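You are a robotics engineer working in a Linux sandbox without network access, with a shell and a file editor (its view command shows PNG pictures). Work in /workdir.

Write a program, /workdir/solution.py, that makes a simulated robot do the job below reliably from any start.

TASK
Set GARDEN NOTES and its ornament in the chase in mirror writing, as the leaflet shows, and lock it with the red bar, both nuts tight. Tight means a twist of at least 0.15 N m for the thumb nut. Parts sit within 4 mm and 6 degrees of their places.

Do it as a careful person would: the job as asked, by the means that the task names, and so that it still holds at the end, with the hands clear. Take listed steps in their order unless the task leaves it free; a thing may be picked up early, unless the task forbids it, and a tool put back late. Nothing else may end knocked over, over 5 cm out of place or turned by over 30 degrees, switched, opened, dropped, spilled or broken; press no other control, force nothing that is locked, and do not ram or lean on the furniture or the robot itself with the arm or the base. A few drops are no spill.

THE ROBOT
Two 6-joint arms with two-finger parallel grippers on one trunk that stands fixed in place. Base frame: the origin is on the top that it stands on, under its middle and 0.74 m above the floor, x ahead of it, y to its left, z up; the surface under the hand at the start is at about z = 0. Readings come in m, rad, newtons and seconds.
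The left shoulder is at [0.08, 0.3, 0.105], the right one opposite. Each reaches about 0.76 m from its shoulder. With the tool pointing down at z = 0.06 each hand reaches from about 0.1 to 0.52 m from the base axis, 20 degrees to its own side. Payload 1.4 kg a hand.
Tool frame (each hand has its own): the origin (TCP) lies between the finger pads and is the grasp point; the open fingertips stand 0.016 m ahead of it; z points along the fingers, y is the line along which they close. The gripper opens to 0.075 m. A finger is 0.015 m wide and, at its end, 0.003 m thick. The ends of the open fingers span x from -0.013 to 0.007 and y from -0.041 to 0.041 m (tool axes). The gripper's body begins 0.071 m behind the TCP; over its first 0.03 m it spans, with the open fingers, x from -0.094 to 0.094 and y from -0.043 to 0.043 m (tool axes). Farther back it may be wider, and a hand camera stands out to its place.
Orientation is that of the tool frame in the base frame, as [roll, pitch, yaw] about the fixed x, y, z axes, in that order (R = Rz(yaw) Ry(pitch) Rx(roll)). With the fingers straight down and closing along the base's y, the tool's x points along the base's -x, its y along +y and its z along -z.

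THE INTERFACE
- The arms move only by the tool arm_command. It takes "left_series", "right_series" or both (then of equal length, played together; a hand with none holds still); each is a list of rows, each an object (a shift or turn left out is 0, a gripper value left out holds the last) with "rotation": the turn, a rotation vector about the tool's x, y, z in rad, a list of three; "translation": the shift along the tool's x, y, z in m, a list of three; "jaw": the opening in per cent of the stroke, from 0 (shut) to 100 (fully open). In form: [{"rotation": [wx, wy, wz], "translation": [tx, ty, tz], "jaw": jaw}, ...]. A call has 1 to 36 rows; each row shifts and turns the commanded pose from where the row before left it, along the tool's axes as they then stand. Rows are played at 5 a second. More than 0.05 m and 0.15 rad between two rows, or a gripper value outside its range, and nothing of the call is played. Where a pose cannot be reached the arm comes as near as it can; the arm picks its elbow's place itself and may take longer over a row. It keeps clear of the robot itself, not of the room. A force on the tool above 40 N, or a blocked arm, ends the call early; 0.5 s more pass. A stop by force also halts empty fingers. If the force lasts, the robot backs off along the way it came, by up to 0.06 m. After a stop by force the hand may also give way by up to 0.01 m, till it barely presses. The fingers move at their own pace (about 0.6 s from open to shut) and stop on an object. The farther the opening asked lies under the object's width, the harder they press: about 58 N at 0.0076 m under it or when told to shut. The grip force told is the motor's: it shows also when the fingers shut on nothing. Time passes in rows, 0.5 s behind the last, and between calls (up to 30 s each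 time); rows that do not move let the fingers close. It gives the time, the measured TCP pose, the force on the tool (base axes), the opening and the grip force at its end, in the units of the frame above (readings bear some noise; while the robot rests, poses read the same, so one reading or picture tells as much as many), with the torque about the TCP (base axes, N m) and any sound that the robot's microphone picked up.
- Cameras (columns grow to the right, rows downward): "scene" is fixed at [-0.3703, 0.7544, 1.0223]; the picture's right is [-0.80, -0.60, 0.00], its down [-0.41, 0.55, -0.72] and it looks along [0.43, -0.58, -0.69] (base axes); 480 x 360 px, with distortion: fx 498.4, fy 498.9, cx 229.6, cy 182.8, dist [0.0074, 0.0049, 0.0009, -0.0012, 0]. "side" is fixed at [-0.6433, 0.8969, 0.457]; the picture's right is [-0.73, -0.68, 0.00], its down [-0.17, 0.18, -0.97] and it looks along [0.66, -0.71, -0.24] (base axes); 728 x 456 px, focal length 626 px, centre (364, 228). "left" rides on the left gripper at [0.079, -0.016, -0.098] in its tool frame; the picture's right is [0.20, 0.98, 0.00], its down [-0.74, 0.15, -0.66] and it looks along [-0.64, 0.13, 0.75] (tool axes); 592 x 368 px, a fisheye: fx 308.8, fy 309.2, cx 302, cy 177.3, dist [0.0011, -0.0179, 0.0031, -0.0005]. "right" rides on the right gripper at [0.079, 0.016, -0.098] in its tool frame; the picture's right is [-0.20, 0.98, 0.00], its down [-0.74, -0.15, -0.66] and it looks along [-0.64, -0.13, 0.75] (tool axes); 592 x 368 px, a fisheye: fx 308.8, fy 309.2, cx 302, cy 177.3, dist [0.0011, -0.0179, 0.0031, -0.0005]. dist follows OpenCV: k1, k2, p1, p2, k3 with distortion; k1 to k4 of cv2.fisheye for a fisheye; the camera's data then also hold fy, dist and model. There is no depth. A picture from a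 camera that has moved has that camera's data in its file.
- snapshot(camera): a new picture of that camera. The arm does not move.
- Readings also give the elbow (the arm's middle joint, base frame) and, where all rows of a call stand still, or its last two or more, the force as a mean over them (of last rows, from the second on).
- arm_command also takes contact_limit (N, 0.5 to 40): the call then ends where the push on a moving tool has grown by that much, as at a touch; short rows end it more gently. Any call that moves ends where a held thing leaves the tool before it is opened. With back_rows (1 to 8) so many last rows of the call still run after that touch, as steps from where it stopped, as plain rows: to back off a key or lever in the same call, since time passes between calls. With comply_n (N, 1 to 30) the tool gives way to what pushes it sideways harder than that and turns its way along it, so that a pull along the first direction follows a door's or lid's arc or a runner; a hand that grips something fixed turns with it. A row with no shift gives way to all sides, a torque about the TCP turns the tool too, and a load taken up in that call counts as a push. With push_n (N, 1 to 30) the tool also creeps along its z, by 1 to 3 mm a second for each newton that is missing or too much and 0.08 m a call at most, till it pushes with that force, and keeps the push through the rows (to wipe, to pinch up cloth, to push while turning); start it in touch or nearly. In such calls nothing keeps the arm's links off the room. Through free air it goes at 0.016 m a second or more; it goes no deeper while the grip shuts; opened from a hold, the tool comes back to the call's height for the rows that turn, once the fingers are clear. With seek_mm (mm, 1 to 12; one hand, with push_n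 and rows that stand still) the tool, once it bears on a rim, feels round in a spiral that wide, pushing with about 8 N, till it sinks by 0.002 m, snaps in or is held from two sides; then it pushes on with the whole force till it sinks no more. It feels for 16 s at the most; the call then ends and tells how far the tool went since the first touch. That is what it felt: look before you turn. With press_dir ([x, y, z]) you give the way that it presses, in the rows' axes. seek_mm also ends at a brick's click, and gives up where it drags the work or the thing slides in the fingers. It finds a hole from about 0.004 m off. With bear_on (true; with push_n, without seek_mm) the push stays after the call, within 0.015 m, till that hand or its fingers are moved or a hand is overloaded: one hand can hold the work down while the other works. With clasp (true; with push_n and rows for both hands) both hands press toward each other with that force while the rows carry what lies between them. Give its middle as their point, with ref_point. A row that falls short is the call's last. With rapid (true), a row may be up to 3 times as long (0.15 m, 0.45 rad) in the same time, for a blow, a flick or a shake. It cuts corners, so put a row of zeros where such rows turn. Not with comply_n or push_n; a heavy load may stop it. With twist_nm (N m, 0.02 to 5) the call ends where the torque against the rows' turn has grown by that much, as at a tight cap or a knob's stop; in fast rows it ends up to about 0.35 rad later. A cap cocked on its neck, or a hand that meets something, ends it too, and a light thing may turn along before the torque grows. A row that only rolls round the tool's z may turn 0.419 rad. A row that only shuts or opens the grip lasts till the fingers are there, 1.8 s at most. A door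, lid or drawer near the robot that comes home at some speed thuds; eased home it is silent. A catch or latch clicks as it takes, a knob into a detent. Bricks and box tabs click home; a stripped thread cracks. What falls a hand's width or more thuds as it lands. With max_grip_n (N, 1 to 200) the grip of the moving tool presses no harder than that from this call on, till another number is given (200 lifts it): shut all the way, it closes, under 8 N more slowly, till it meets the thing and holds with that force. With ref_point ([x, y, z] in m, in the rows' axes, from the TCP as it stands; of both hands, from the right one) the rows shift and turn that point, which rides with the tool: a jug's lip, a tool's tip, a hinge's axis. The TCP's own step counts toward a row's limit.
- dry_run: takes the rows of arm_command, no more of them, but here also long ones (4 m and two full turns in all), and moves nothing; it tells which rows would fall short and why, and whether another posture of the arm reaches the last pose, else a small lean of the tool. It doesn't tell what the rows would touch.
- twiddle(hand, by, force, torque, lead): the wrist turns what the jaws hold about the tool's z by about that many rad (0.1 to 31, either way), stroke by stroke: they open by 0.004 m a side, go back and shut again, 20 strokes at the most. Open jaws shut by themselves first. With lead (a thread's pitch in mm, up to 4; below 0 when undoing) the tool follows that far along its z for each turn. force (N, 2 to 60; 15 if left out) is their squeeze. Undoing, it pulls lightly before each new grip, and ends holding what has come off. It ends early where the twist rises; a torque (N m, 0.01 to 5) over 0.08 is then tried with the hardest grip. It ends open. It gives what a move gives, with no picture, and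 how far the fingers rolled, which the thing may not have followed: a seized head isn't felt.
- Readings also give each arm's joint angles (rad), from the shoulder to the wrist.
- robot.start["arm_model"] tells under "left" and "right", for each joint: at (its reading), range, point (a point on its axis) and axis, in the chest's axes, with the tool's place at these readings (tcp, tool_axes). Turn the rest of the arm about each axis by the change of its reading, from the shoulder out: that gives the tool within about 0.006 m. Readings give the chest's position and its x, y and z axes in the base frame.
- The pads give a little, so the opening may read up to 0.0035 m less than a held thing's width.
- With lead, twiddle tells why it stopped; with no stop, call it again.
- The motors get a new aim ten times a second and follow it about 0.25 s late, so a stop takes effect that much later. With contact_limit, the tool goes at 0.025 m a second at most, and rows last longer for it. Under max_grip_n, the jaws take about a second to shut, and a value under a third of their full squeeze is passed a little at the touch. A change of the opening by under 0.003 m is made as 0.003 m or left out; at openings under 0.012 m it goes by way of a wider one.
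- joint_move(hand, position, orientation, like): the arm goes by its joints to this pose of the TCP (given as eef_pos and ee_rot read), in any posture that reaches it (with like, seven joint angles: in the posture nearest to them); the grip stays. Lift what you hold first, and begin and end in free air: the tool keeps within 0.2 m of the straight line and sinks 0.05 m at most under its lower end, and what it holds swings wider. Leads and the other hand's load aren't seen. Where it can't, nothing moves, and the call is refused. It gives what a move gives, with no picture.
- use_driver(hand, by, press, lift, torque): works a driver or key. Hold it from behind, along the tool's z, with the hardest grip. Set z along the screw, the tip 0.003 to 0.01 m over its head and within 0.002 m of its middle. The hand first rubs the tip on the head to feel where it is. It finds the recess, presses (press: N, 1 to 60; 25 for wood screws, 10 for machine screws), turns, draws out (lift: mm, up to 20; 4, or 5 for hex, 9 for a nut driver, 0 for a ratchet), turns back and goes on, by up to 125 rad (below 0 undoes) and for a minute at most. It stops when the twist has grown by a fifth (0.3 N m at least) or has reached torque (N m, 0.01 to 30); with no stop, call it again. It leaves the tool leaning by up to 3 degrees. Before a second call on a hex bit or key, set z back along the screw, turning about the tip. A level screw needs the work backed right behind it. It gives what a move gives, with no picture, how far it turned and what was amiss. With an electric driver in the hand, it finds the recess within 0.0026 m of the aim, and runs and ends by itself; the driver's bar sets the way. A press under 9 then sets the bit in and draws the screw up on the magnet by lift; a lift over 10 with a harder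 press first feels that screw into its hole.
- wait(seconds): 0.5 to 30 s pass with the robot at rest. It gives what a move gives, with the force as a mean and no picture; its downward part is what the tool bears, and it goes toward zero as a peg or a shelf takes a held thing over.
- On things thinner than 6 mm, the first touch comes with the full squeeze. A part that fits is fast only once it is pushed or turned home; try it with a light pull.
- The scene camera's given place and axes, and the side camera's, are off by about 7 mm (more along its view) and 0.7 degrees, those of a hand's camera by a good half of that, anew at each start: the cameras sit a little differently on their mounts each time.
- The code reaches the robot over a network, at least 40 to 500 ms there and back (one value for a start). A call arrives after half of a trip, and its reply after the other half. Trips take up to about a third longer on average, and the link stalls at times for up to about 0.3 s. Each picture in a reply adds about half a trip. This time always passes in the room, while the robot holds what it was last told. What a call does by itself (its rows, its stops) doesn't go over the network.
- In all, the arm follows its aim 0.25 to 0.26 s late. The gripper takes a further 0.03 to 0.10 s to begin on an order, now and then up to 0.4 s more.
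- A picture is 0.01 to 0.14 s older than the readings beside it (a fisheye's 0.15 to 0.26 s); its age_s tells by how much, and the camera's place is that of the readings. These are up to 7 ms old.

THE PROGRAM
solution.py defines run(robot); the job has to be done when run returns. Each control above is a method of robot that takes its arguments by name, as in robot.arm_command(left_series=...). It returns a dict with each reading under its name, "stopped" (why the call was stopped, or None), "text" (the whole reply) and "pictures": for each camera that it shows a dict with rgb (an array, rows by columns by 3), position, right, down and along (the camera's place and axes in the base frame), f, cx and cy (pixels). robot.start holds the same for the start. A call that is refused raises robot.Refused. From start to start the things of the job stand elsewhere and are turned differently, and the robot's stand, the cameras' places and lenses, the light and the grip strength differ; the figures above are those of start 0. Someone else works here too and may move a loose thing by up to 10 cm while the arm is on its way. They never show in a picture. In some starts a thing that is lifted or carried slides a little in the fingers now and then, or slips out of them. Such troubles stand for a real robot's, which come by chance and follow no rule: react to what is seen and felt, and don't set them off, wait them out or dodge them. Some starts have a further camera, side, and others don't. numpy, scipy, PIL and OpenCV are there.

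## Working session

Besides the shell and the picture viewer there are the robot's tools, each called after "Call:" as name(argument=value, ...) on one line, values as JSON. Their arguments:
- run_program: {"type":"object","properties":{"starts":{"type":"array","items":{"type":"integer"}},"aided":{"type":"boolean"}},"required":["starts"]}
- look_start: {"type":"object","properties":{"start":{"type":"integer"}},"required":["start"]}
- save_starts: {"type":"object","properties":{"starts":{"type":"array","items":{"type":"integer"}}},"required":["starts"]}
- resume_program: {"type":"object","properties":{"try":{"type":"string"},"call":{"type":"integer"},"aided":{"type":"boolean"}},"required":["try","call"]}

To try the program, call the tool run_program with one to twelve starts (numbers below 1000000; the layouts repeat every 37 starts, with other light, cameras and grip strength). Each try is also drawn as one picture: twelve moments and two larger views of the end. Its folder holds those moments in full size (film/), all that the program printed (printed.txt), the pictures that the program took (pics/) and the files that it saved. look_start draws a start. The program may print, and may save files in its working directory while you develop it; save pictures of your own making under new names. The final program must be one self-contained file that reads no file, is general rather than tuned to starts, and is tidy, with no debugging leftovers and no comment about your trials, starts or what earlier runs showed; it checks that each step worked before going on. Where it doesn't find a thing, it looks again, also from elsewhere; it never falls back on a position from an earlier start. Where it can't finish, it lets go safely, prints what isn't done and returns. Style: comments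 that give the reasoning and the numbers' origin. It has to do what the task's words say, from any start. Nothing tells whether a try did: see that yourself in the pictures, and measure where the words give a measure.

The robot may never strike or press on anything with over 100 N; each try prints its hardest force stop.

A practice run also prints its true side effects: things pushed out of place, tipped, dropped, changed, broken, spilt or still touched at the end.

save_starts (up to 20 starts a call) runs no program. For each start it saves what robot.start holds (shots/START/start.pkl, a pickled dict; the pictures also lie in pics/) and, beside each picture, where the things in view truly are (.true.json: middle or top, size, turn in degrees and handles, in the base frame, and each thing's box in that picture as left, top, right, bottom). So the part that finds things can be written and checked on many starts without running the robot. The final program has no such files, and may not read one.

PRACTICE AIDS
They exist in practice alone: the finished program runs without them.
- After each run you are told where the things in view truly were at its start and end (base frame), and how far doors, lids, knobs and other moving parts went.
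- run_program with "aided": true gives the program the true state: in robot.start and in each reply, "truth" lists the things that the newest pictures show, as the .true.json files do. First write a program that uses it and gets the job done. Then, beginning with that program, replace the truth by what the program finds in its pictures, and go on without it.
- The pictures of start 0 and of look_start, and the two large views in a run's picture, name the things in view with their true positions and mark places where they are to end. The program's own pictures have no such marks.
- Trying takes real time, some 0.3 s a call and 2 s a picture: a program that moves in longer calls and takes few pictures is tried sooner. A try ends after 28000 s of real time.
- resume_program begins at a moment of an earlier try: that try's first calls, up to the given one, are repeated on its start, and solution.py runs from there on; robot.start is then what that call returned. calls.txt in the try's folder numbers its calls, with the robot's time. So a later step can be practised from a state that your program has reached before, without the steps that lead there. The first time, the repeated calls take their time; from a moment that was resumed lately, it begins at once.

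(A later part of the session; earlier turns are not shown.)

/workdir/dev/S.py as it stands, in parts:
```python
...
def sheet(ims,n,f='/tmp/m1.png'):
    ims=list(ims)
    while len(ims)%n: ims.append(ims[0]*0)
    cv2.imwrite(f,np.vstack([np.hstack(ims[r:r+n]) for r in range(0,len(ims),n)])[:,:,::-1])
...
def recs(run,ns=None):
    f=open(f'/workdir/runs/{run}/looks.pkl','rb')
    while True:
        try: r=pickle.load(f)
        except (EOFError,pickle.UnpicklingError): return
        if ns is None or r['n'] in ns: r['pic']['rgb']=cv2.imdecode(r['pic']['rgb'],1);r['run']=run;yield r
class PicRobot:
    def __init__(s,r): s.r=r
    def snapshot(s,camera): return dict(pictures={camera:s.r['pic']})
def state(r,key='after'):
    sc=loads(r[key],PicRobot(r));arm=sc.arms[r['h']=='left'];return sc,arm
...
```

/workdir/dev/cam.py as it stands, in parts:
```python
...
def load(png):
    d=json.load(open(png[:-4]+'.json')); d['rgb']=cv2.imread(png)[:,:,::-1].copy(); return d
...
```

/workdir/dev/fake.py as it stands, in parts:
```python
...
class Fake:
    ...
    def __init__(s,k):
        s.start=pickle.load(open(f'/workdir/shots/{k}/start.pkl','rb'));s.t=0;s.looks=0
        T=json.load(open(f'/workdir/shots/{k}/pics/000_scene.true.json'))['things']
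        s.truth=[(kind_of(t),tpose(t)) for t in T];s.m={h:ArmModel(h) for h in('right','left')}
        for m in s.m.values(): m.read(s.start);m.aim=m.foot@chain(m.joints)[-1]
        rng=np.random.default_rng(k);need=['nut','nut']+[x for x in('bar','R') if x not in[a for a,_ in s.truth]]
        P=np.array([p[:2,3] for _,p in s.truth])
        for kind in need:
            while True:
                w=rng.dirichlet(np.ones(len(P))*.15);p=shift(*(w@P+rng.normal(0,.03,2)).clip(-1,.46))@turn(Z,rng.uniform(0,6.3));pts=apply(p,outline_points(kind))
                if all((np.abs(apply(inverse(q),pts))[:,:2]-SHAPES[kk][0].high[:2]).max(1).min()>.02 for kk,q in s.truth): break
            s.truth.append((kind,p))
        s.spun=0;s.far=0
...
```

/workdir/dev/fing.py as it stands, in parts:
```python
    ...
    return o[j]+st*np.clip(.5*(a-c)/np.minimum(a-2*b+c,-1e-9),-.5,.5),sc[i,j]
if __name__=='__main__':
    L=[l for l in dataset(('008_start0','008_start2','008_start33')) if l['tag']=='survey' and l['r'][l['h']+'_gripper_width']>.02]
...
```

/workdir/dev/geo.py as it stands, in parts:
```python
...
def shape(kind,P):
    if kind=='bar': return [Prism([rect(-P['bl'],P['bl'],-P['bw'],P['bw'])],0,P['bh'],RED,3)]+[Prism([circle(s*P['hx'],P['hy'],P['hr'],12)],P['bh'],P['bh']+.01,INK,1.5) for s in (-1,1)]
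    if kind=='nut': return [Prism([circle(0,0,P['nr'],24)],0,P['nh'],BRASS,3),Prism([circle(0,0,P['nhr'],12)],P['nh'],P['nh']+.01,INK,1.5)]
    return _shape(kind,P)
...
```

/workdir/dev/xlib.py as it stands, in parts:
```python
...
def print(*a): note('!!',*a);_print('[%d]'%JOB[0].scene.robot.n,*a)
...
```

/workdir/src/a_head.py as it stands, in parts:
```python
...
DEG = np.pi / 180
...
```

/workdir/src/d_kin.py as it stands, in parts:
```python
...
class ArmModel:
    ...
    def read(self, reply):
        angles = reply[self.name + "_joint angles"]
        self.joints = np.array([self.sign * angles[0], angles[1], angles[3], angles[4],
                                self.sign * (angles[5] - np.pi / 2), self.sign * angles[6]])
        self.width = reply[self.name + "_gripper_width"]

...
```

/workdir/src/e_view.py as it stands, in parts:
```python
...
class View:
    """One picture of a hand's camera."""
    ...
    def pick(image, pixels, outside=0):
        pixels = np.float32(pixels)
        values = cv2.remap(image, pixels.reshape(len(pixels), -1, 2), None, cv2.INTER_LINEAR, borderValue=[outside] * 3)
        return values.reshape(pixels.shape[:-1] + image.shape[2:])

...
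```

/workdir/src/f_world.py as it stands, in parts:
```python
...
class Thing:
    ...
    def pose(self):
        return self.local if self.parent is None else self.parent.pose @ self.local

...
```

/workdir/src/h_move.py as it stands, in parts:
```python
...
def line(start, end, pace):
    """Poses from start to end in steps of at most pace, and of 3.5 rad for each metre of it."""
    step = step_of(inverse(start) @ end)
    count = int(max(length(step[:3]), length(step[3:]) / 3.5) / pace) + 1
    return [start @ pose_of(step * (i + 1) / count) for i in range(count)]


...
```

Call:
run_program(starts=[37,67,78,49])

```text
start 37: the program ran to its end; ended at 99 s after 42 calls; force stops 0; side effects: none; picture: runs/021_start37/film.png
truly, at the start (base frame, m): type chase middle [0.375, -0.03, 0.013], turned -90.0 degrees; spacing stick middle [0.314, 0.156, 0.007], turned 1.0 degrees; letter g block middle [0.253, -0.224, 0.012], turned -4.0 degrees; letter a block middle [0.477, 0.105, 0.012], turned 167.0 degrees; letter r block middle [0.124, -0.184, 0.012], turned 136.0 degrees; letter d block middle [0.185, 0.041, 0.012], turned -117.0 degrees; letter e block middle [0.271, 0.222, 0.012], turned 113.0 degrees; letter n block middle [0.421, -0.417, 0.012], turned -118.0 degrees; spacing stick middle [0.332, 0.347, 0.007], turned 173.0 degrees; letter n block middle [0.118, -0.011, 0.012], turned 47.0 degrees; letter o block middle [0.497, -0.15, 0.012], turned -58.0 degrees; letter t block middle [0.423, 0.239, 0.012], turned -170.0 degrees; letter e block middle [0.397, -0.163, 0.012], turned -150.0 degrees; letter s block middle [0.123, -0.074, 0.012], turned -45.0 degrees; leaf block middle [0.242, -0.083, 0.012], turned 63.0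 degrees; spacing stick middle [0.457, -0.273, 0.007], turned -78.0 degrees
truly, at the end (base frame, m): type chase middle [0.375, -0.03, 0.013], turned -90.0 degrees; spacing stick middle [0.314, 0.156, 0.007], turned 1.0 degrees; letter g block middle [0.253, -0.224, 0.012], turned -4.0 degrees; letter a block middle [0.477, 0.105, 0.012], turned 167.0 degrees; letter r block middle [0.124, -0.184, 0.012], turned 136.0 degrees; letter d block middle [0.185, 0.041, 0.012], turned -117.0 degrees; letter e block middle [0.271, 0.222, 0.012], turned 113.0 degrees; letter n block middle [0.421, -0.417, 0.012], turned -118.0 degrees; spacing stick middle [0.332, 0.347, 0.007], turned 173.0 degrees; letter n block middle [0.118, -0.011, 0.012], turned 47.0 degrees; letter o block middle [0.497, -0.15, 0.012], turned -58.0 degrees; letter t block middle [0.423, 0.239, 0.012], turned -170.0 degrees; letter e block middle [0.397, -0.163, 0.012], turned -150.0 degrees; letter s block middle [0.123, -0.074, 0.012], turned -45.0 degrees; leaf block middle [0.242, -0.083, 0.012], turned 63.0 degrees; spacing stick middle [0.457, -0.273, 0.007], turned -78.0 degrees
[41] Stopped: stopped in row 16 (right hand): the arm was blocked; the commanded pose is now the measured one.
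[42] Not done: stick, N, E, D, R, A, G, stick, leaf, S, E, T, O, N, stick, bar, nut, nut

start 67: the program ran to its end; ended at 1365 s after 631 calls; force stops 1, the hardest at 40 N; side effects: none; picture: runs/021_start67/film.png
truly, at the start (base frame, m): type chase middle [0.395, -0.133, 0.013], turned 6.0 degrees; spacing stick middle [0.304, 0.214, 0.007], turned -177.0 degrees; letter g block middle [0.251, -0.245, 0.012], turned 60.0 degrees; letter a block middle [0.46, 0.175, 0.012], turned 154.0 degrees; letter r block middle [0.342, -0.288, 0.012], turned 75.0 degrees; letter d block middle [0.251, 0.107, 0.012], turned 105.0 degrees; letter e block middle [0.365, 0.124, 0.012], turned -173.0 degrees; letter n block middle [0.442, -0.388, 0.012], turned 106.0 degrees; spacing stick middle [0.254, 0.292, 0.007], turned -1.0 degrees; letter n block middle [0.135, 0.081, 0.012], turned -113.0 degrees; letter o block middle [0.205, -0.46, 0.012], turned -44.0 degrees; letter t block middle [0.147, -0.041, 0.012], turned -126.0 degrees; letter e block middle [0.219, -0.312, 0.012], turned -160.0 degrees; letter s block middle [0.322, -0.443, 0.012], turned -2.0 degrees; leaf block middle [0.212, 0.027, 0.012], turned 141.0 degrees; spacing stick middle [0.576, -0.417, 0.007], turned 0.0 degrees
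truly, at the end (base frame, m): type chase middle [0.395, -0.133, 0.013], turned 6.0 degrees; spacing stick middle [0.4, -0.178, 0.014], turned -174.0 degrees; letter g block middle [0.456, -0.089, 0.019], turned 6.0 degrees; letter a block middle [0.427, -0.092, 0.019], turned 6.0 degrees; letter r block middle [0.4, -0.095, 0.019], turned 6.0 degrees; letter d block middle [0.375, -0.098, 0.019], turned 6.0 degrees; letter e block middle [0.352, -0.1, 0.019], turned 6.0 degrees; letter n block middle [0.326, -0.103, 0.019], turned -174.0 degrees; spacing stick middle [0.394, -0.123, 0.014], turned 6.0 degrees; letter n block middle [0.459, -0.144, 0.019], turned -174.0 degrees; letter o block middle [0.429, -0.147, 0.019], turned 6.0 degrees; letter t block middle [0.403, -0.15, 0.019], turned 6.0 degrees; letter e block middle [0.382, -0.152, 0.019], turned 6.0 degrees; letter s block middle [0.361, -0.154, 0.019], turned 6.0 degrees; leaf block middle [0.333, -0.157, 0.019], turned 6.0 degrees; spacing stick middle [0.388, -0.068, 0.014], turned 6.0 degrees
[432] stick: the stick is not where it was
[600] nut: the right hand stays 11 mm short
[603] nut: stopped in row 8 (right hand): the arm was blocked; the commanded pose is now the measured one
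[606] nut: stopped in row 5 (right hand): the arm was blocked (forearm on something outside); the commanded pose is now the measured one
[609] nut: stopped in row 3 (right hand): the arm was blocked (forearm on something outside); the commanded pose is now the measured one
[613] nut: stopped in row 3 (right hand): the arm was blocked (forearm on something outside); the commanded pose is now the measured one
[616] nut: stopped in row 8 (right hand): the arm was blocked; the commanded pose is now the measured one
[619] nut: stopped in row 5 (right hand): the arm was blocked; the commanded pose is now the measured one
[622] nut: stopped in row 3 (right hand): the arm was blocked (forearm on something outside); the commanded pose is now the measured one
[626] nut: stopped in row 2 (right hand): the arm was blocked (forearm on something outside); the commanded pose is now the measured one
[629] nut: stopped in row 7 (right hand): the force on the tool passed its limit at 40 N (the readings are from after the stop); the commanded pose is now the measured one
[629] Stopped: the nut could not be set.
[631] Not done: nut

start 78: the program ran to its end; ended at 887 s after 436 calls; force stops 0; side effects: none; picture: runs/021_start78/film.png
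truly, at the start (base frame, m): type chase middle [0.344, 0.088, 0.013], turned 177.0 degrees; spacing stick middle [0.356, 0.26, 0.007], turned -9.0 degrees; letter g block middle [0.396, -0.379, 0.012], turned 41.0 degrees; letter a block middle [0.482, 0.358, 0.012], turned 12.0 degrees; letter r block middle [0.418, -0.258, 0.012], turned 16.0 degrees; letter d block middle [0.503, 0.224, 0.012], turned -47.0 degrees; letter e block middle [0.223, -0.22, 0.012], turned 129.0 degrees; letter n block middle [0.429, -0.082, 0.012], turned 165.0 degrees; spacing stick middle [0.36, 0.31, 0.007], turned 0.0 degrees; letter n block middle [0.187, 0.258, 0.012], turned -9.0 degrees; letter o block middle [0.499, -0.122, 0.012], turned 175.0 degrees; letter t block middle [0.483, 0.125, 0.012], turned -40.0 degrees; letter e block middle [0.371, -0.057, 0.012], turned -178.0 degrees; letter s block middle [0.088, -0.157, 0.012], turned -4.0 degrees; leaf block middle [0.129, 0.095, 0.012], turned -135.0 degrees; spacing stick middle [0.437, -0.318, 0.007], turned 4.0 degrees
truly, at the end (base frame, m): type chase middle [0.344, 0.088, 0.013], turned 177.0 degrees; spacing stick middle [0.298, 0.248, 0.007], turned -6.0 degrees; letter g block middle [0.277, 0.054, 0.019], turned 177.0 degrees; letter a block middle [0.306, 0.053, 0.019], turned 177.0 degrees; letter r block middle [0.334, 0.051, 0.019], turned 177.0 degrees; letter d block middle [0.359, 0.05, 0.019], turned 177.0 degrees; letter e block middle [0.223, -0.22, 0.012], turned 129.0 degrees; letter n block middle [0.408, 0.048, 0.019], turned 177.0 degrees; spacing stick middle [0.342, 0.023, 0.014], turned -3.0 degrees; letter n block middle [0.187, 0.258, 0.012], turned -9.0 degrees; letter o block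 middle [0.499, -0.122, 0.012], turned 175.0 degrees; letter t block middle [0.483, 0.125, 0.012], turned -40.0 degrees; letter e block middle [0.382, 0.049, 0.019], turned 177.0 degrees; letter s block middle [0.088, -0.157, 0.012], turned -4.0 degrees; leaf block middle [0.129, 0.095, 0.012], turned -135.0 degrees; spacing stick middle [0.345, 0.079, 0.014], turned -3.0 degrees
[62] stick: the stick is not where it was
[314] stick: the stick is not seen in its place
[328] stick: the left hand stays 7 mm short
[342] stick: the left hand stays 7 mm short
[356] stick: the left hand stays 8 mm short
[370] stick: the left hand stays 8 mm short
[384] stick: the left hand stays 8 mm short
[393] stick: something is in the way, 20 mm too high
[408] stick: the left hand stays 14 mm short
[422] stick: the left hand stays 15 mm short
[435] stick: the left hand stays 16 mm short
[435] Stopped: the stick could not be set.
[436] Not done: stick, leaf, S, E, T, O, N, stick, bar, nut, nut

start 49: the program ran to its end; ended at 2750 s after 1206 calls; force stops 0; side effects: none; picture: runs/021_start49/film.png
truly, at the start (base frame, m): type chase middle [0.372, -0.02, 0.013], turned 92.0 degrees; spacing stick middle [0.375, 0.336, 0.007], turned -166.0 degrees; letter g block middle [0.367, -0.362, 0.012], turned -125.0 degrees; letter a block middle [0.385, 0.126, 0.012], turned -79.0 degrees; letter r block middle [0.436, -0.375, 0.012], turned -164.0 degrees; letter d block middle [0.477, 0.129, 0.012], turned -173.0 degrees; letter e block middle [0.21, 0.25, 0.012], turned -162.0 degrees; letter n block middle [0.253, -0.331, 0.012], turned 68.0 degrees; spacing stick middle [0.313, 0.199, 0.007], turned 100.0 degrees; letter n block middle [0.55, 0.248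, 0.012], turned -62.0 degrees; letter o block middle [0.522, -0.312, 0.012], turned 107.0 degrees; letter t block middle [0.227, 0.087, 0.012], turned -76.0 degrees; letter e block middle [0.224, -0.098, 0.012], turned -40.0 degrees; letter s block middle [0.473, -0.205, 0.012], turned 4.0 degrees; leaf block middle [0.387, 0.196, 0.012], turned 18.0 degrees; spacing stick middle [0.321, -0.179, 0.007], turned 163.0 degrees
truly, at the end (base frame, m): type chase middle [0.372, -0.02, 0.013], turned 92.0 degrees; spacing stick middle [0.418, -0.02, 0.014], turned 92.0 degrees; letter g block middle [0.333, 0.044, 0.019], turned 92.0 degrees; letter a block middle [0.334, 0.015, 0.019], turned 92.0 degrees; letter r block middle [0.335, -0.012, 0.019], turned 92.0 degrees; letter d block middle [0.336, -0.038, 0.019], turned 92.0 degrees; letter e block middle [0.39, -0.034, 0.019], turned 92.0 degrees; letter n block middle [0.337, -0.086, 0.019], turned -88.0 degrees; spacing stick middle [0.363, -0.021, 0.014], turned 92.0 degrees; letter n block middle [0.388, 0.043, 0.019], turned -88.0 degrees; letter o block middle [0.389, 0.013, 0.019], turned -88.0 degrees; letter t block middle [0.39, -0.013, 0.019], turned 92.0 degrees; letter e block middle [0.336, -0.061, 0.019], turned 92.0 degrees; letter s block middle [0.391, -0.055, 0.019], turned 92.0 degrees; leaf block middle [0.392, -0.083, 0.019], turned 92.0 degrees; spacing stick middle [0.308, -0.022, 0.014], turned -88.0 degrees
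[209] A: the A is not where it was
[263] G: the right hand stays 19 mm short
[443] E: the left hand stays 15 mm short
[462] E: the left hand stays 12 mm short
[476] E: the left hand stays 12 mm short
[490] E: the left hand stays 11 mm short
[504] E: the left hand stays 14 mm short
[518] E: the left hand stays 14 mm short
[532] E: the left hand stays 12 mm short
[546] E: the left hand stays 13 mm short
[597] T: the left hand stays 9 mm short
[611] T: the left hand stays 8 mm short
[625] T: the left hand stays 7 mm short
[782] bar: stopped in row 18 (right hand): the arm was blocked; the commanded pose is now the measured one
[938] nut: the left hand stays 8 mm short
[952] nut: the left hand stays 8 mm short
[966] nut: the left hand stays 8 mm short
[980] nut: the left hand stays 8 mm short
[994] nut: the left hand stays 9 mm short
[1017] nut: the nut has slipped
[1085] nut: the nut does not come to lie as it should
[1139] nut: the nut does not come to lie as it should
[1194] nut: the nut does not come to lie as it should
[1203] nut: the nut has slipped
[1203] Stopped: the nut could not be set.
[1206] Not done: nut
```

```bash
cd /workdir; for s in 37 67 78 49; do echo == $s; grep '=====' runs/021_start$s/log.txt | sed -n '1p;$p'; done; tail -22 runs/021_start37/log.txt | cut -c1-200; cat runs/021_start37/texts.txt | tail -3 | cut -c1-900
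```

```text
== 37
== 67
===== 0 stick call 50 t 118 real 318 moves 227 pics 60 n 20 cpu 32
===== 17 nut call 587 t 1297 real 3337 moves 3032 pics 228 n 103 cpu 80
== 78
===== 0 stick call 58 t 150 real 364 moves 273 pics 58 n 21 cpu 32
===== 7 stick call 285 t 607 real 1355 moves 1188 pics 120 n 54 cpu 48
== 49
===== 0 stick call 61 t 170 real 408 moves 304 pics 72 n 23 cpu 33
===== 17 nut call 924 t 2189 real 5178 moves 4724 pics 364 n 165 cpu 95
23 LOOK r survey 13 chase:173/0.97 E+:91/0.95 leaf+:73/0.95 S+:100/0.96 bar+:128/0.95  
24 55 r survey.travel   lag [ 0 -7  3  1 -7  4] F [1 0 1] M-0.02 w0.0 
25 LOOK r survey 16 chase:80/0.67 G+:122/0.91 R+:104/0.94 stick+:122/0.96  
26 60 r survey.travel   lag [ 3 -4  2  6 11 -2] F [-2  0 -1] M-0.02 w0.0 
27 LOOK r survey 17 nut+:40/0.98  
28 64 r survey.travel   lag [-4 -9 10  1  2  5] F [2 1 1] M0.03 w0.0 
29 LOOK r survey 18 A+:85/0.71  
30 69 r survey.travel.park   lag [  3  -3   3   6 -10 -23] F [-1  0  1] M-0.01 w0.0 
31 74 l survey.travel   lag [ 0  1  1  3  5 -9] F [2 1 1] M-0.03 w0.0 
32 LOOK l survey 19 stick+:111/0.95  
33 78 l survey.travel   lag [ 9 -4  3  3  9  0] F [1 0 1] M-0.06 w0.0 
34 LOOK l survey 19   
35 83 l survey.travel.park   lag [ 5 -5  8  3 14 31] F [1 0 1] M0.04 w0.0 
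36 86 r survey.travel   lag [  0   8 -17  16  -3  -3] F [-3  0 -2] M0.01 w0.0 
37 LOOK r survey 19 chase:145/0.92  
38 90 r survey.travel   lag [ 5 -5  2  6 -5  9] F [2 0 1] M0.00 w0.0 
39 LOOK r survey 19 chase:122/0.94  
40 95 r survey.travel   lag [  87  394 -416   23  -10  464] F [1 0 1] M0.02 w0.0 STOP stopped in row 16 (right hand): the arm was blocked; the commanded pose is now the measured one
41 96 r survey.travel.reset_aim joint_move  lag [ 0  0 -2  0  0 11] F [1 0 0] M0.03 w0.0 
!! Stopped: stopped in row 16 (right hand): the arm was blocked; the commanded pose is now the measured one.
42 99 r withdraw.park   lag [ -5  -5   3   9 -12 -31] F [ 0 -1  0] M-0.02 w0.0 
!! Not done: stick, N, E, D, R, A, G, stick, leaf, S, E, T, O, N, stick, bar, nut, nut
chest axes: [[1.0, 0.0, 0.0], [0.0, 1.0, 0.0], [0.0, 0.0, 1.0]]
stops so far: 1
stopped in row 16 (right hand): the arm was blocked; the commanded pose is now the measured one
```

View /workdir/runs/021_start37/film.png

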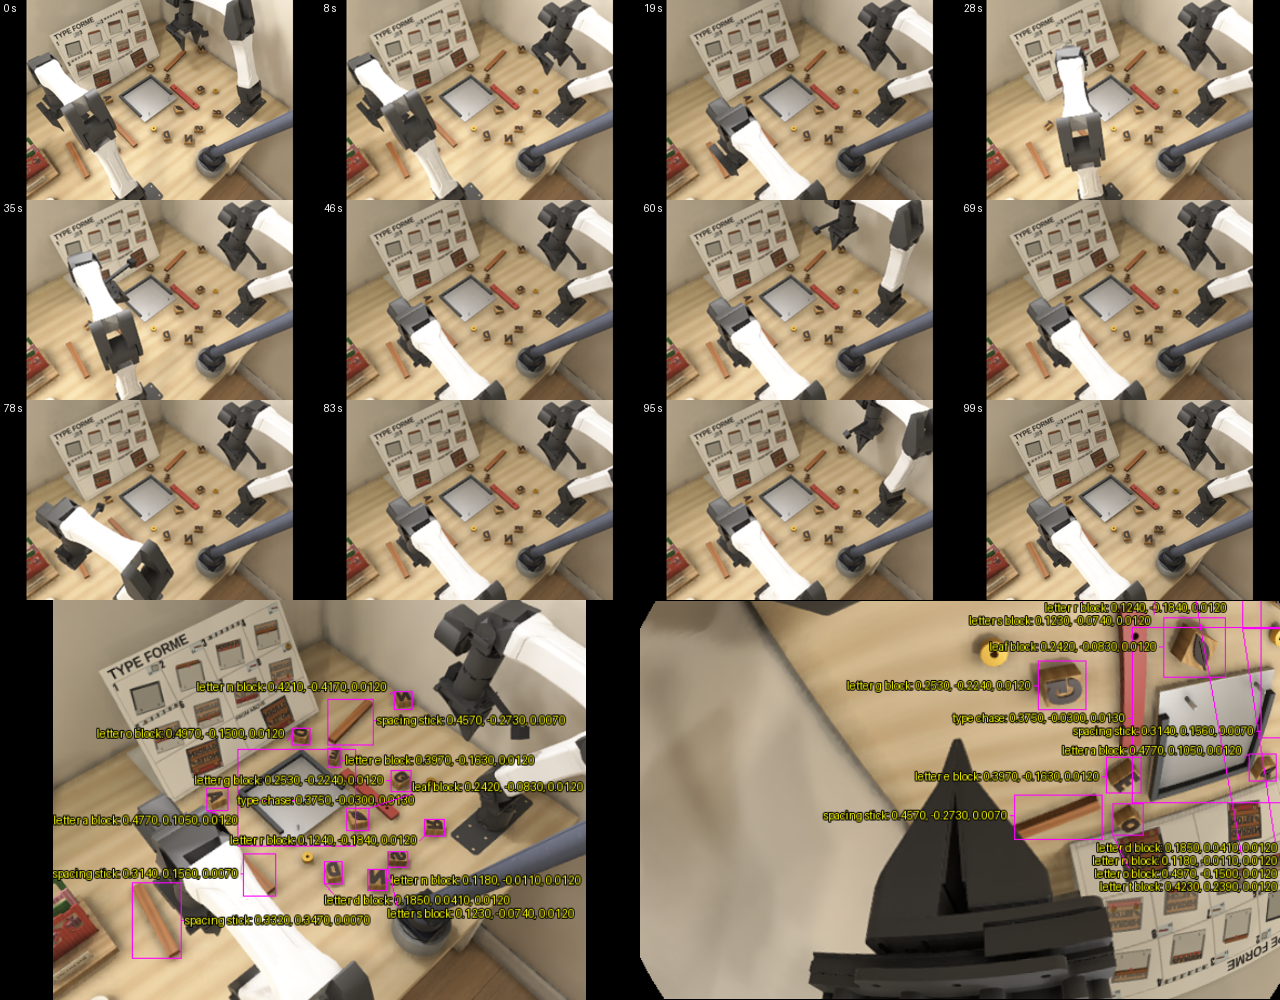

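```bash
cd /workdir && grep '=====' runs/021_start49/log.txt | cut -c1-90; head -c 1500 runs/021_start37/texts.txt; tail -5 runs/021_start37/calls.txt | cut -c1-400
```

```text
===== 0 stick call 61 t 170 real 408 moves 304 pics 72 n 23 cpu 33
===== 1 N call 92 t 238 real 582 moves 461 pics 85 n 28 cpu 36
===== 2 E call 109 t 279 real 689 moves 559 pics 93 n 31 cpu 38
===== 3 D call 129 t 326 real 812 moves 673 pics 100 n 34 cpu 40
===== 4 R call 156 t 389 real 961 moves 812 pics 108 n 37 cpu 42
===== 5 A call 205 t 500 real 1189 moves 1022 pics 124 n 45 cpu 45
===== 6 G call 249 t 604 real 1355 moves 1171 pics 136 n 52 cpu 49
===== 7 stick call 319 t 764 real 1702 moves 1484 pics 164 n 64 cpu 55
===== 8 leaf call 357 t 844 real 1835 moves 1605 pics 174 n 70 cpu 58
===== 9 S call 405 t 952 real 2114 moves 1856 pics 197 n 79 cpu 63
===== 10 E call 426 t 998 real 2236 moves 1969 pics 204 n 82 cpu 65
===== 11 T call 583 t 1336 real 2965 moves 2623 pics 271 n 118 cpu 73
===== 12 O call 679 t 1548 real 3427 moves 3036 pics 314 n 138 cpu 80
===== 13 N call 715 t 1632 real 3673 moves 3268 pics 326 n 143 cpu 82
===== 14 stick call 742 t 1690 real 3763 moves 3350 pics 331 n 147 cpu 85
===== 15 bar call 779 t 1764 real 3853 moves 3431 pics 338 n 153 cpu 87
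===== 16 nut call 801 t 1816 real 3994 moves 3559 pics 348 n 157 cpu 90
===== 17 nut call 924 t 2189 real 5178 moves 4724 pics 364 n 165 cpu 95
40 time: 95.1
left_eef_pos: [0.1706, 0.3001, 0.1693]
left_ee_rot: [3.135, 0.197, -3.127]
left_contact_force: [0.2, -1.0, -0.3]
left_moment: [-0.01, 0.0, 0.02]
left_gripper_width: 0.0
left_grasp_force: 39.2
left_joint angles: [0.005, -0.599, 0.0, 2.042, 1.501, 1.581, 0.019]
left_elbow: [-0.0691, 0.301, 0.323]
right_eef_pos: [0.2723, -0.3372, 0.1647]
right_ee_rot: [3.134, 0.016, 1.686]
right_contact_force: [0.9, -0.1, 0.9]
right_moment: [-0.02, -0.03, 0.02]
right_gripper_width: 0.0
right_grasp_force: 41.2
right_joint angles: [-0.349, -0.154, 0.0, 1.806, 1.477, 1.581, 1.107]
right_elbow: [0.0409, -0.2931, 0.3661]
right joints allow a turn about the tool's z of: [0.873, -3.491]
the right forearm leant on something, up to 12 N
chest position: [0.0, 0.0002, 0.1048]
chest axes: [[1.0, 0.0, 0.0], [0.0, 1.0, 0.0], [0.0, 0.0, 1.0]]
stops so far: 1
stopped in row 16 (right hand): the arm was blocked; the commanded pose is now the measured one
38 90.0 s arm_command
39 90.2 s snapshot
40 95.1 s arm_command
41 95.9 s joint_move
42 99.3 s arm_command
```

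```bash
cd /workdir && cat > /tmp/t3.py <<'E'
exec(open('/workdir/dev/S.py').read())
for r in recs('021_start37'):
    sc,a=state(r);print(r['n'],r['h'],(a.joints/DEG).round(),a.pose[:3,3]*1e3,[(t.kind) for t in sc.things if not t.sure])
print([t.kind for t in sc.things])
E
python3 /tmp/t3.py | cut -c1-200
```

```text
14 left [  0. -19. 112.  86.   0.  -0.] [202.6 300.4 162.7] ['E', 'stick', 'nut']
16 left [-30.   3.  91.  86.   0.   0.] [269.7 178.2 174.8] ['D', 'T']
18 left [-15.   3.  90.  86.  25. -89.] [306.2 121.7 202.9] ['A']
20 left [-30.  13.  80.  86.  25. -90.] [293.5  40.  197. ] ['O', 'N', 'chase']
23 right [ 15.   3.  91.  86. -25.  89.] [ 306.8 -128.9  205.5] ['E', 'leaf', 'S', 'bar']
25 right [  0. -19. 112.  86. -25.  90.] [ 245.7 -192.4  193.6] ['G', 'R', 'stick']
27 right [-0.  3. 90. 86. -1. 90.] [ 343.7 -255.5  174.2] ['nut']
29 right [-15. -18. 112.  86.  -0.  90.] [ 249.9 -300.8  161.5] ['A']
32 left [ -0.  14.  80.  86.  -0. -89.] [391.9 258.8 167. ] ['A', 'stick']
34 left [ 14. -19. 112.  86.  -1. -90.] [248.9 308.2 159.4] ['A']
37 right [ 0. 13. 81. 85.  0.  0.] [ 345.3 -300.   166.2] []
39 right [-15. -19. 112.  86.   0.  -1.] [ 194.6 -332.4  160.5] []
['E', 'stick', 'nut', 'D', 'T', 'A', 'O', 'N', 'chase', 'E', 'leaf', 'S', 'bar', 'G', 'R', 'stick', 'nut', 'A', 'stick']
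```

```bash
cd /workdir && ls runs/021_start37/film runs/021_start37/pics | head -40; python3 - <<'E'
import cv2,numpy as np,glob
f=sorted(glob.glob('/workdir/runs/021_start37/film/*'))
a=cv2.imread(f[10]);b=cv2.imread('/workdir/shots/0/pics/000_side.png');print(f[10],a.shape,b.shape)
a=cv2.resize(a,None,fx=1.6,fy=1.6);b=cv2.resize(b,None,fx=a.shape[0]/b.shape[0],fy=a.shape[0]/b.shape[0])
cv2.imwrite('/tmp/m1.png',np.hstack([a,b]))
E
```

```text
runs/021_start37/film:
00_0s.png
01_8s.png
02_19s.png
03_28s.png
04_35s.png
05_46s.png
06_60s.png
07_69s.png
08_78s.png
09_83s.png
10_95s.png
11_99s.png

runs/021_start37/pics:
000_left.json
000_left.png
000_right.json
000_right.png
000_scene.json
000_scene.png
000_side.json
000_side.png
006_right.json
006_right.png
014_left.json
014_left.png
017_left.json
017_left.png
020_left.json
020_left.png
023_left.json
023_left.png
025_left.json
025_left.png
030_right.json
030_right.png
032_right.json
032_right.png
035_right.json
/workdir/runs/021_start37/film/10_95s.png (400, 640, 3) (456, 728, 3)
```

View /tmp/m1.png

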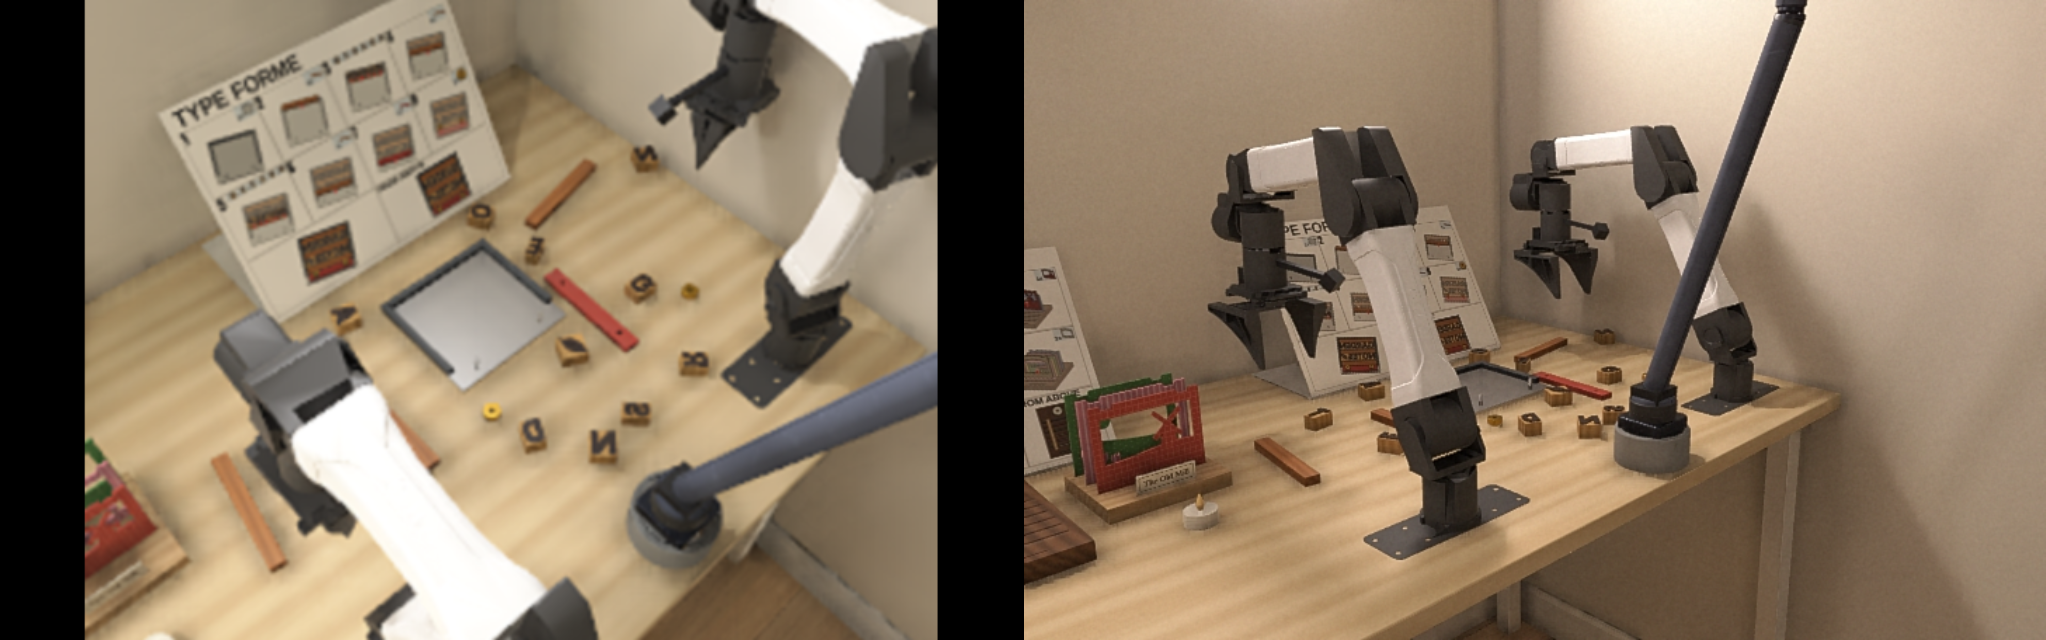

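```bash
cd /workdir && cat > dev/rect.py <<'E'
exec(open('/workdir/dev/S.py').read())
import json
def sproj(pic,P):
    R=np.array([pic['right'],pic['down'],pic['along']]);p=(P-np.array(pic['position']))@R.T
    K=np.array([[pic['f'],0,pic['cx']],[0,pic.get('fy',pic['f']),pic['cy']],[0,0,1]])
    return cv2.projectPoints(p.reshape(-1,3),np.zeros(3),np.zeros(3),K,np.array(pic.get('dist',[0]*5),float))[0].reshape(P.shape[:-1]+(2,))
def rect(pic,c=.004,xr=(.95,-.15),yr=(.6,-1.0)):
    x,y=np.meshgrid(np.arange(xr[0],xr[1],-c),np.arange(yr[0],yr[1],-c),indexing='ij')
    return View.pick(pic['rgb'],sproj(pic,np.stack([x,y,0*x],-1)))
if __name__=='__main__':
    ims=[]
    for k in map(int,sys.argv[1:]):
        s=pickle.load(open(f'/workdir/shots/{k}/start.pkl','rb'));im=rect(s['pictures']['scene']).copy()
        for y in np.arange(-.4,-.95,-.1): cv2.line(im,(int((.6-y)/.004),0),(int((.6-y)/.004),8),(255,0,0))
        for x in np.arange(.5,.95,.1): cv2.line(im,(0,int((.95-x)/.004)),(8,int((.95-x)/.004)),(255,0,0))
        cv2.putText(im,str(k),(12,14),0,.5,(255,255,0));ims.append(im)
    sheet(ims,4)
E
python3 dev/rect.py $(seq 0 15)
```

```text
(no output)
```

View /tmp/m1.png

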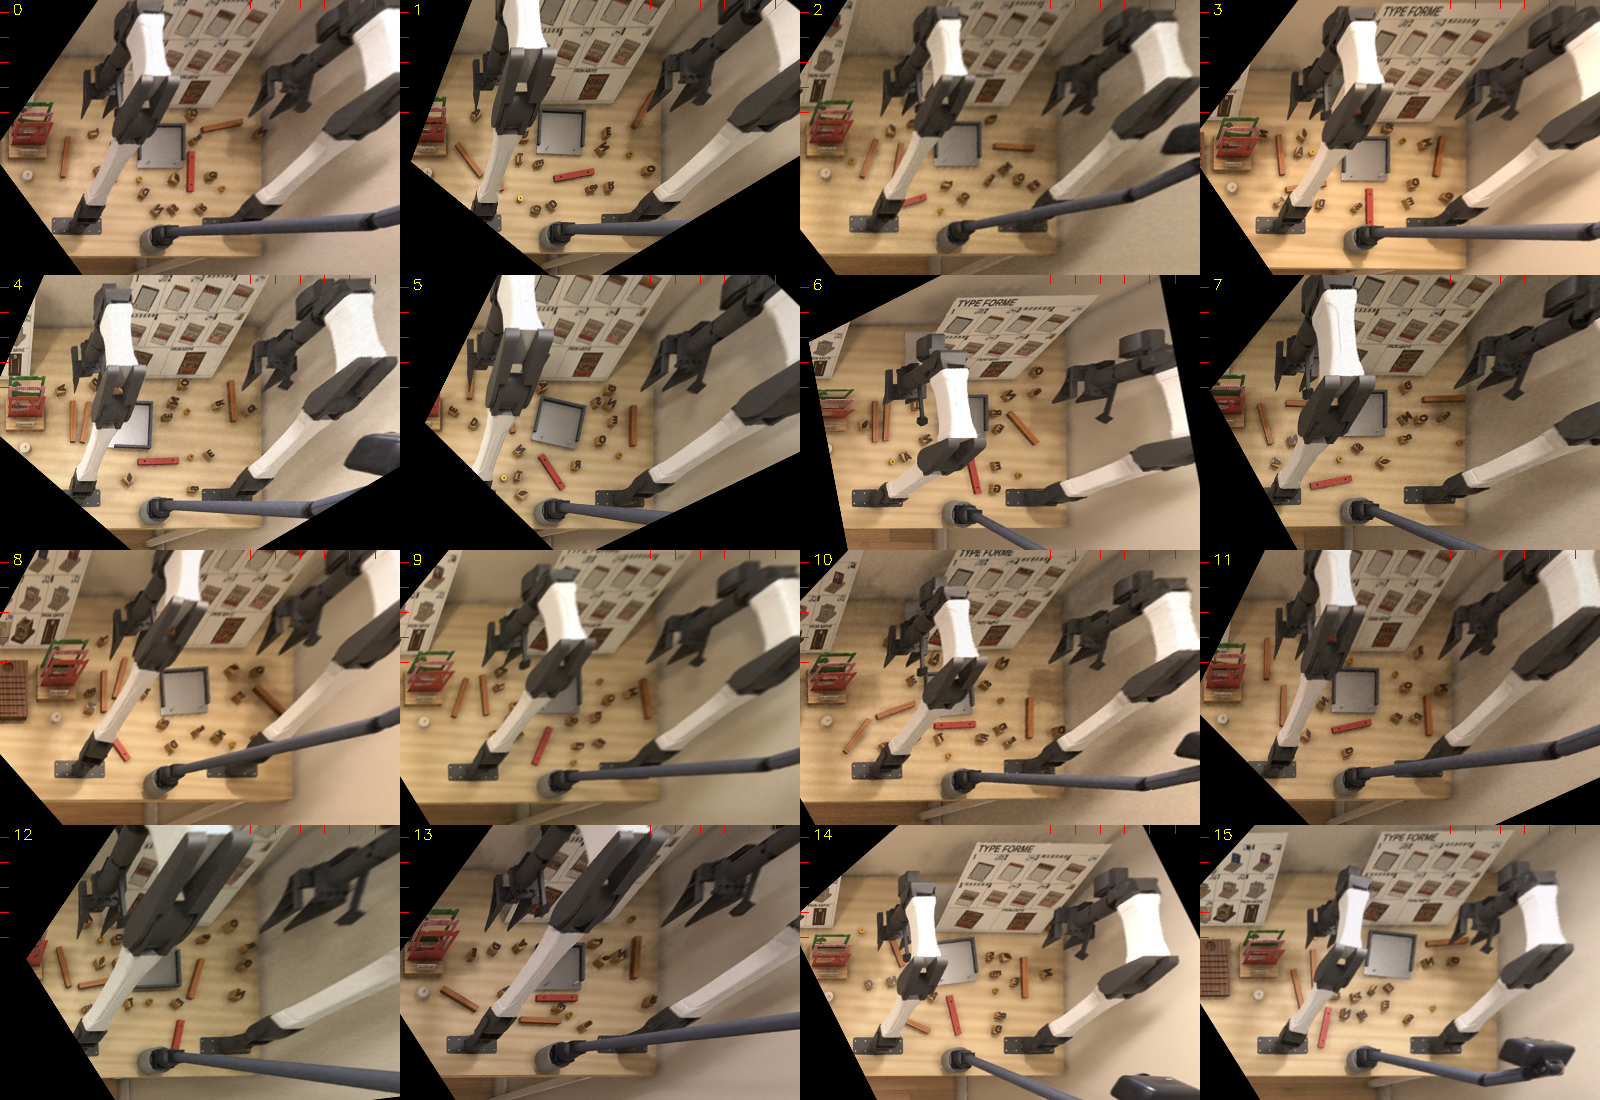

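```bash
cd /workdir && grep -E "^(24[9]|25[0-9]|26[0-9]) |^!!|TAKE" runs/021_start49/log.txt | awk '/TAKE G/{p=1} p' | head -32 | cut -c1-190; grep -n -i -E "leant|short|touch" runs/021_start49/texts.txt | cut -c1-250 | sort -t: -k2 | uniq -c -f1 | head -30
```

```text
TAKE G right 0 -8 cost 2.5 [ 371.3 -359.5] 
250 610 l take.travel.park   lag [-25 -12   7  18  -8 -50] F [1 0 1] M0.00 w45.9 
251 615 r take.take.travel   lag [-12   6   4  -7  58  44] F [ 2 15  8] M0.21 w45.4 
252 618 r take.take.shake   lag [ -8   0   7 -28  76  18] F [0 9 1] M-0.07 w45.5 
253 LOOK r take.take.confirm 19   
254 621 r take.take.shake   lag [-11  -2   4 -33  86  14] F [ 1 14  1] M-0.09 w45.2 
255 LOOK r take.take.confirm 19   
256 624 r take.take.shake   lag [ -8  -1   3 -30  94  17] F [ 4 13  4] M0.01 w45.3 
257 LOOK r take.take.confirm 19   
258 627 r take.take.shake   lag [-12  -1  -1 -26  88  19] F [-1 10  2] M-0.02 w45.4 
259 LOOK r take.take.confirm 19   
260 630 r take.settle.shake   lag [-13  -8   7 -31  80   9] F [-3 12 -2] M-0.08 w45.3 
261 632 r take.settle.shake   lag [-13   1  -2 -21  80  10] F [ 2 12  0] M0.03 w45.4 
262 635 r take.settle.shake   lag [-11  -3   1 -26  83  10] F [-1 12 -1] M-0.06 w45.4 
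263 638 r take.settle.shake   lag [-11  -1   0 -23  85  12] F [1 8 0] M-0.09 w45.4 
!! G: the right hand stays 19 mm short
264 639 r free_hand.rise   lag [-5 -9  0  9  8  1] F [ 0  2 -2] M0.06 w45.9 
TAKE G right 1 -8 cost 4.3 [ 371.3 -359.8] spot[ 260. -120.]
265 647 r take.take.travel   lag [ -3  -4   3 -10   6 -14] F [2 0 1] M-0.02 w38.9 
266 649 r take.take.shake   lag [-3 -1  3 -7  9 -8] F [-2  2 -1] M0.00 w38.8 
267 LOOK r take.take.confirm 19   
268 652 r take.take.shake   lag [ -6  -1   5 -10  10  -5] F [-3  2 -2] M0.07 w38.8 
269 LOOK r take.take.confirm 19   
TAKE G left 2 8 cost 0.6 [ 265.2 -121. ] 
TAKE stick left 2 -8 cost 3.8 [316.9 201.5] 
TAKE leaf left 0 0 cost 4.1 [391.6 198.6] spot[240. -60.]
TAKE leaf right 0 0 cost 0.5 [233.6 -53.8] 
TAKE S right 0 -16 cost 1.3 [ 478.  -203.9] 
TAKE E left 2 -16 cost 1.6 [213.3 252.3] 
!! E: the left hand stays 15 mm short
TAKE E left 2 -16 cost 1.3 [246.1 -61.4] 
!! E: the left hand stays 12 mm short
      1 166:the right forearm leant on something, up to 27 N
      1 191:the right tool went since the first touch: [0.0, 0.0001, -0.0016]
```

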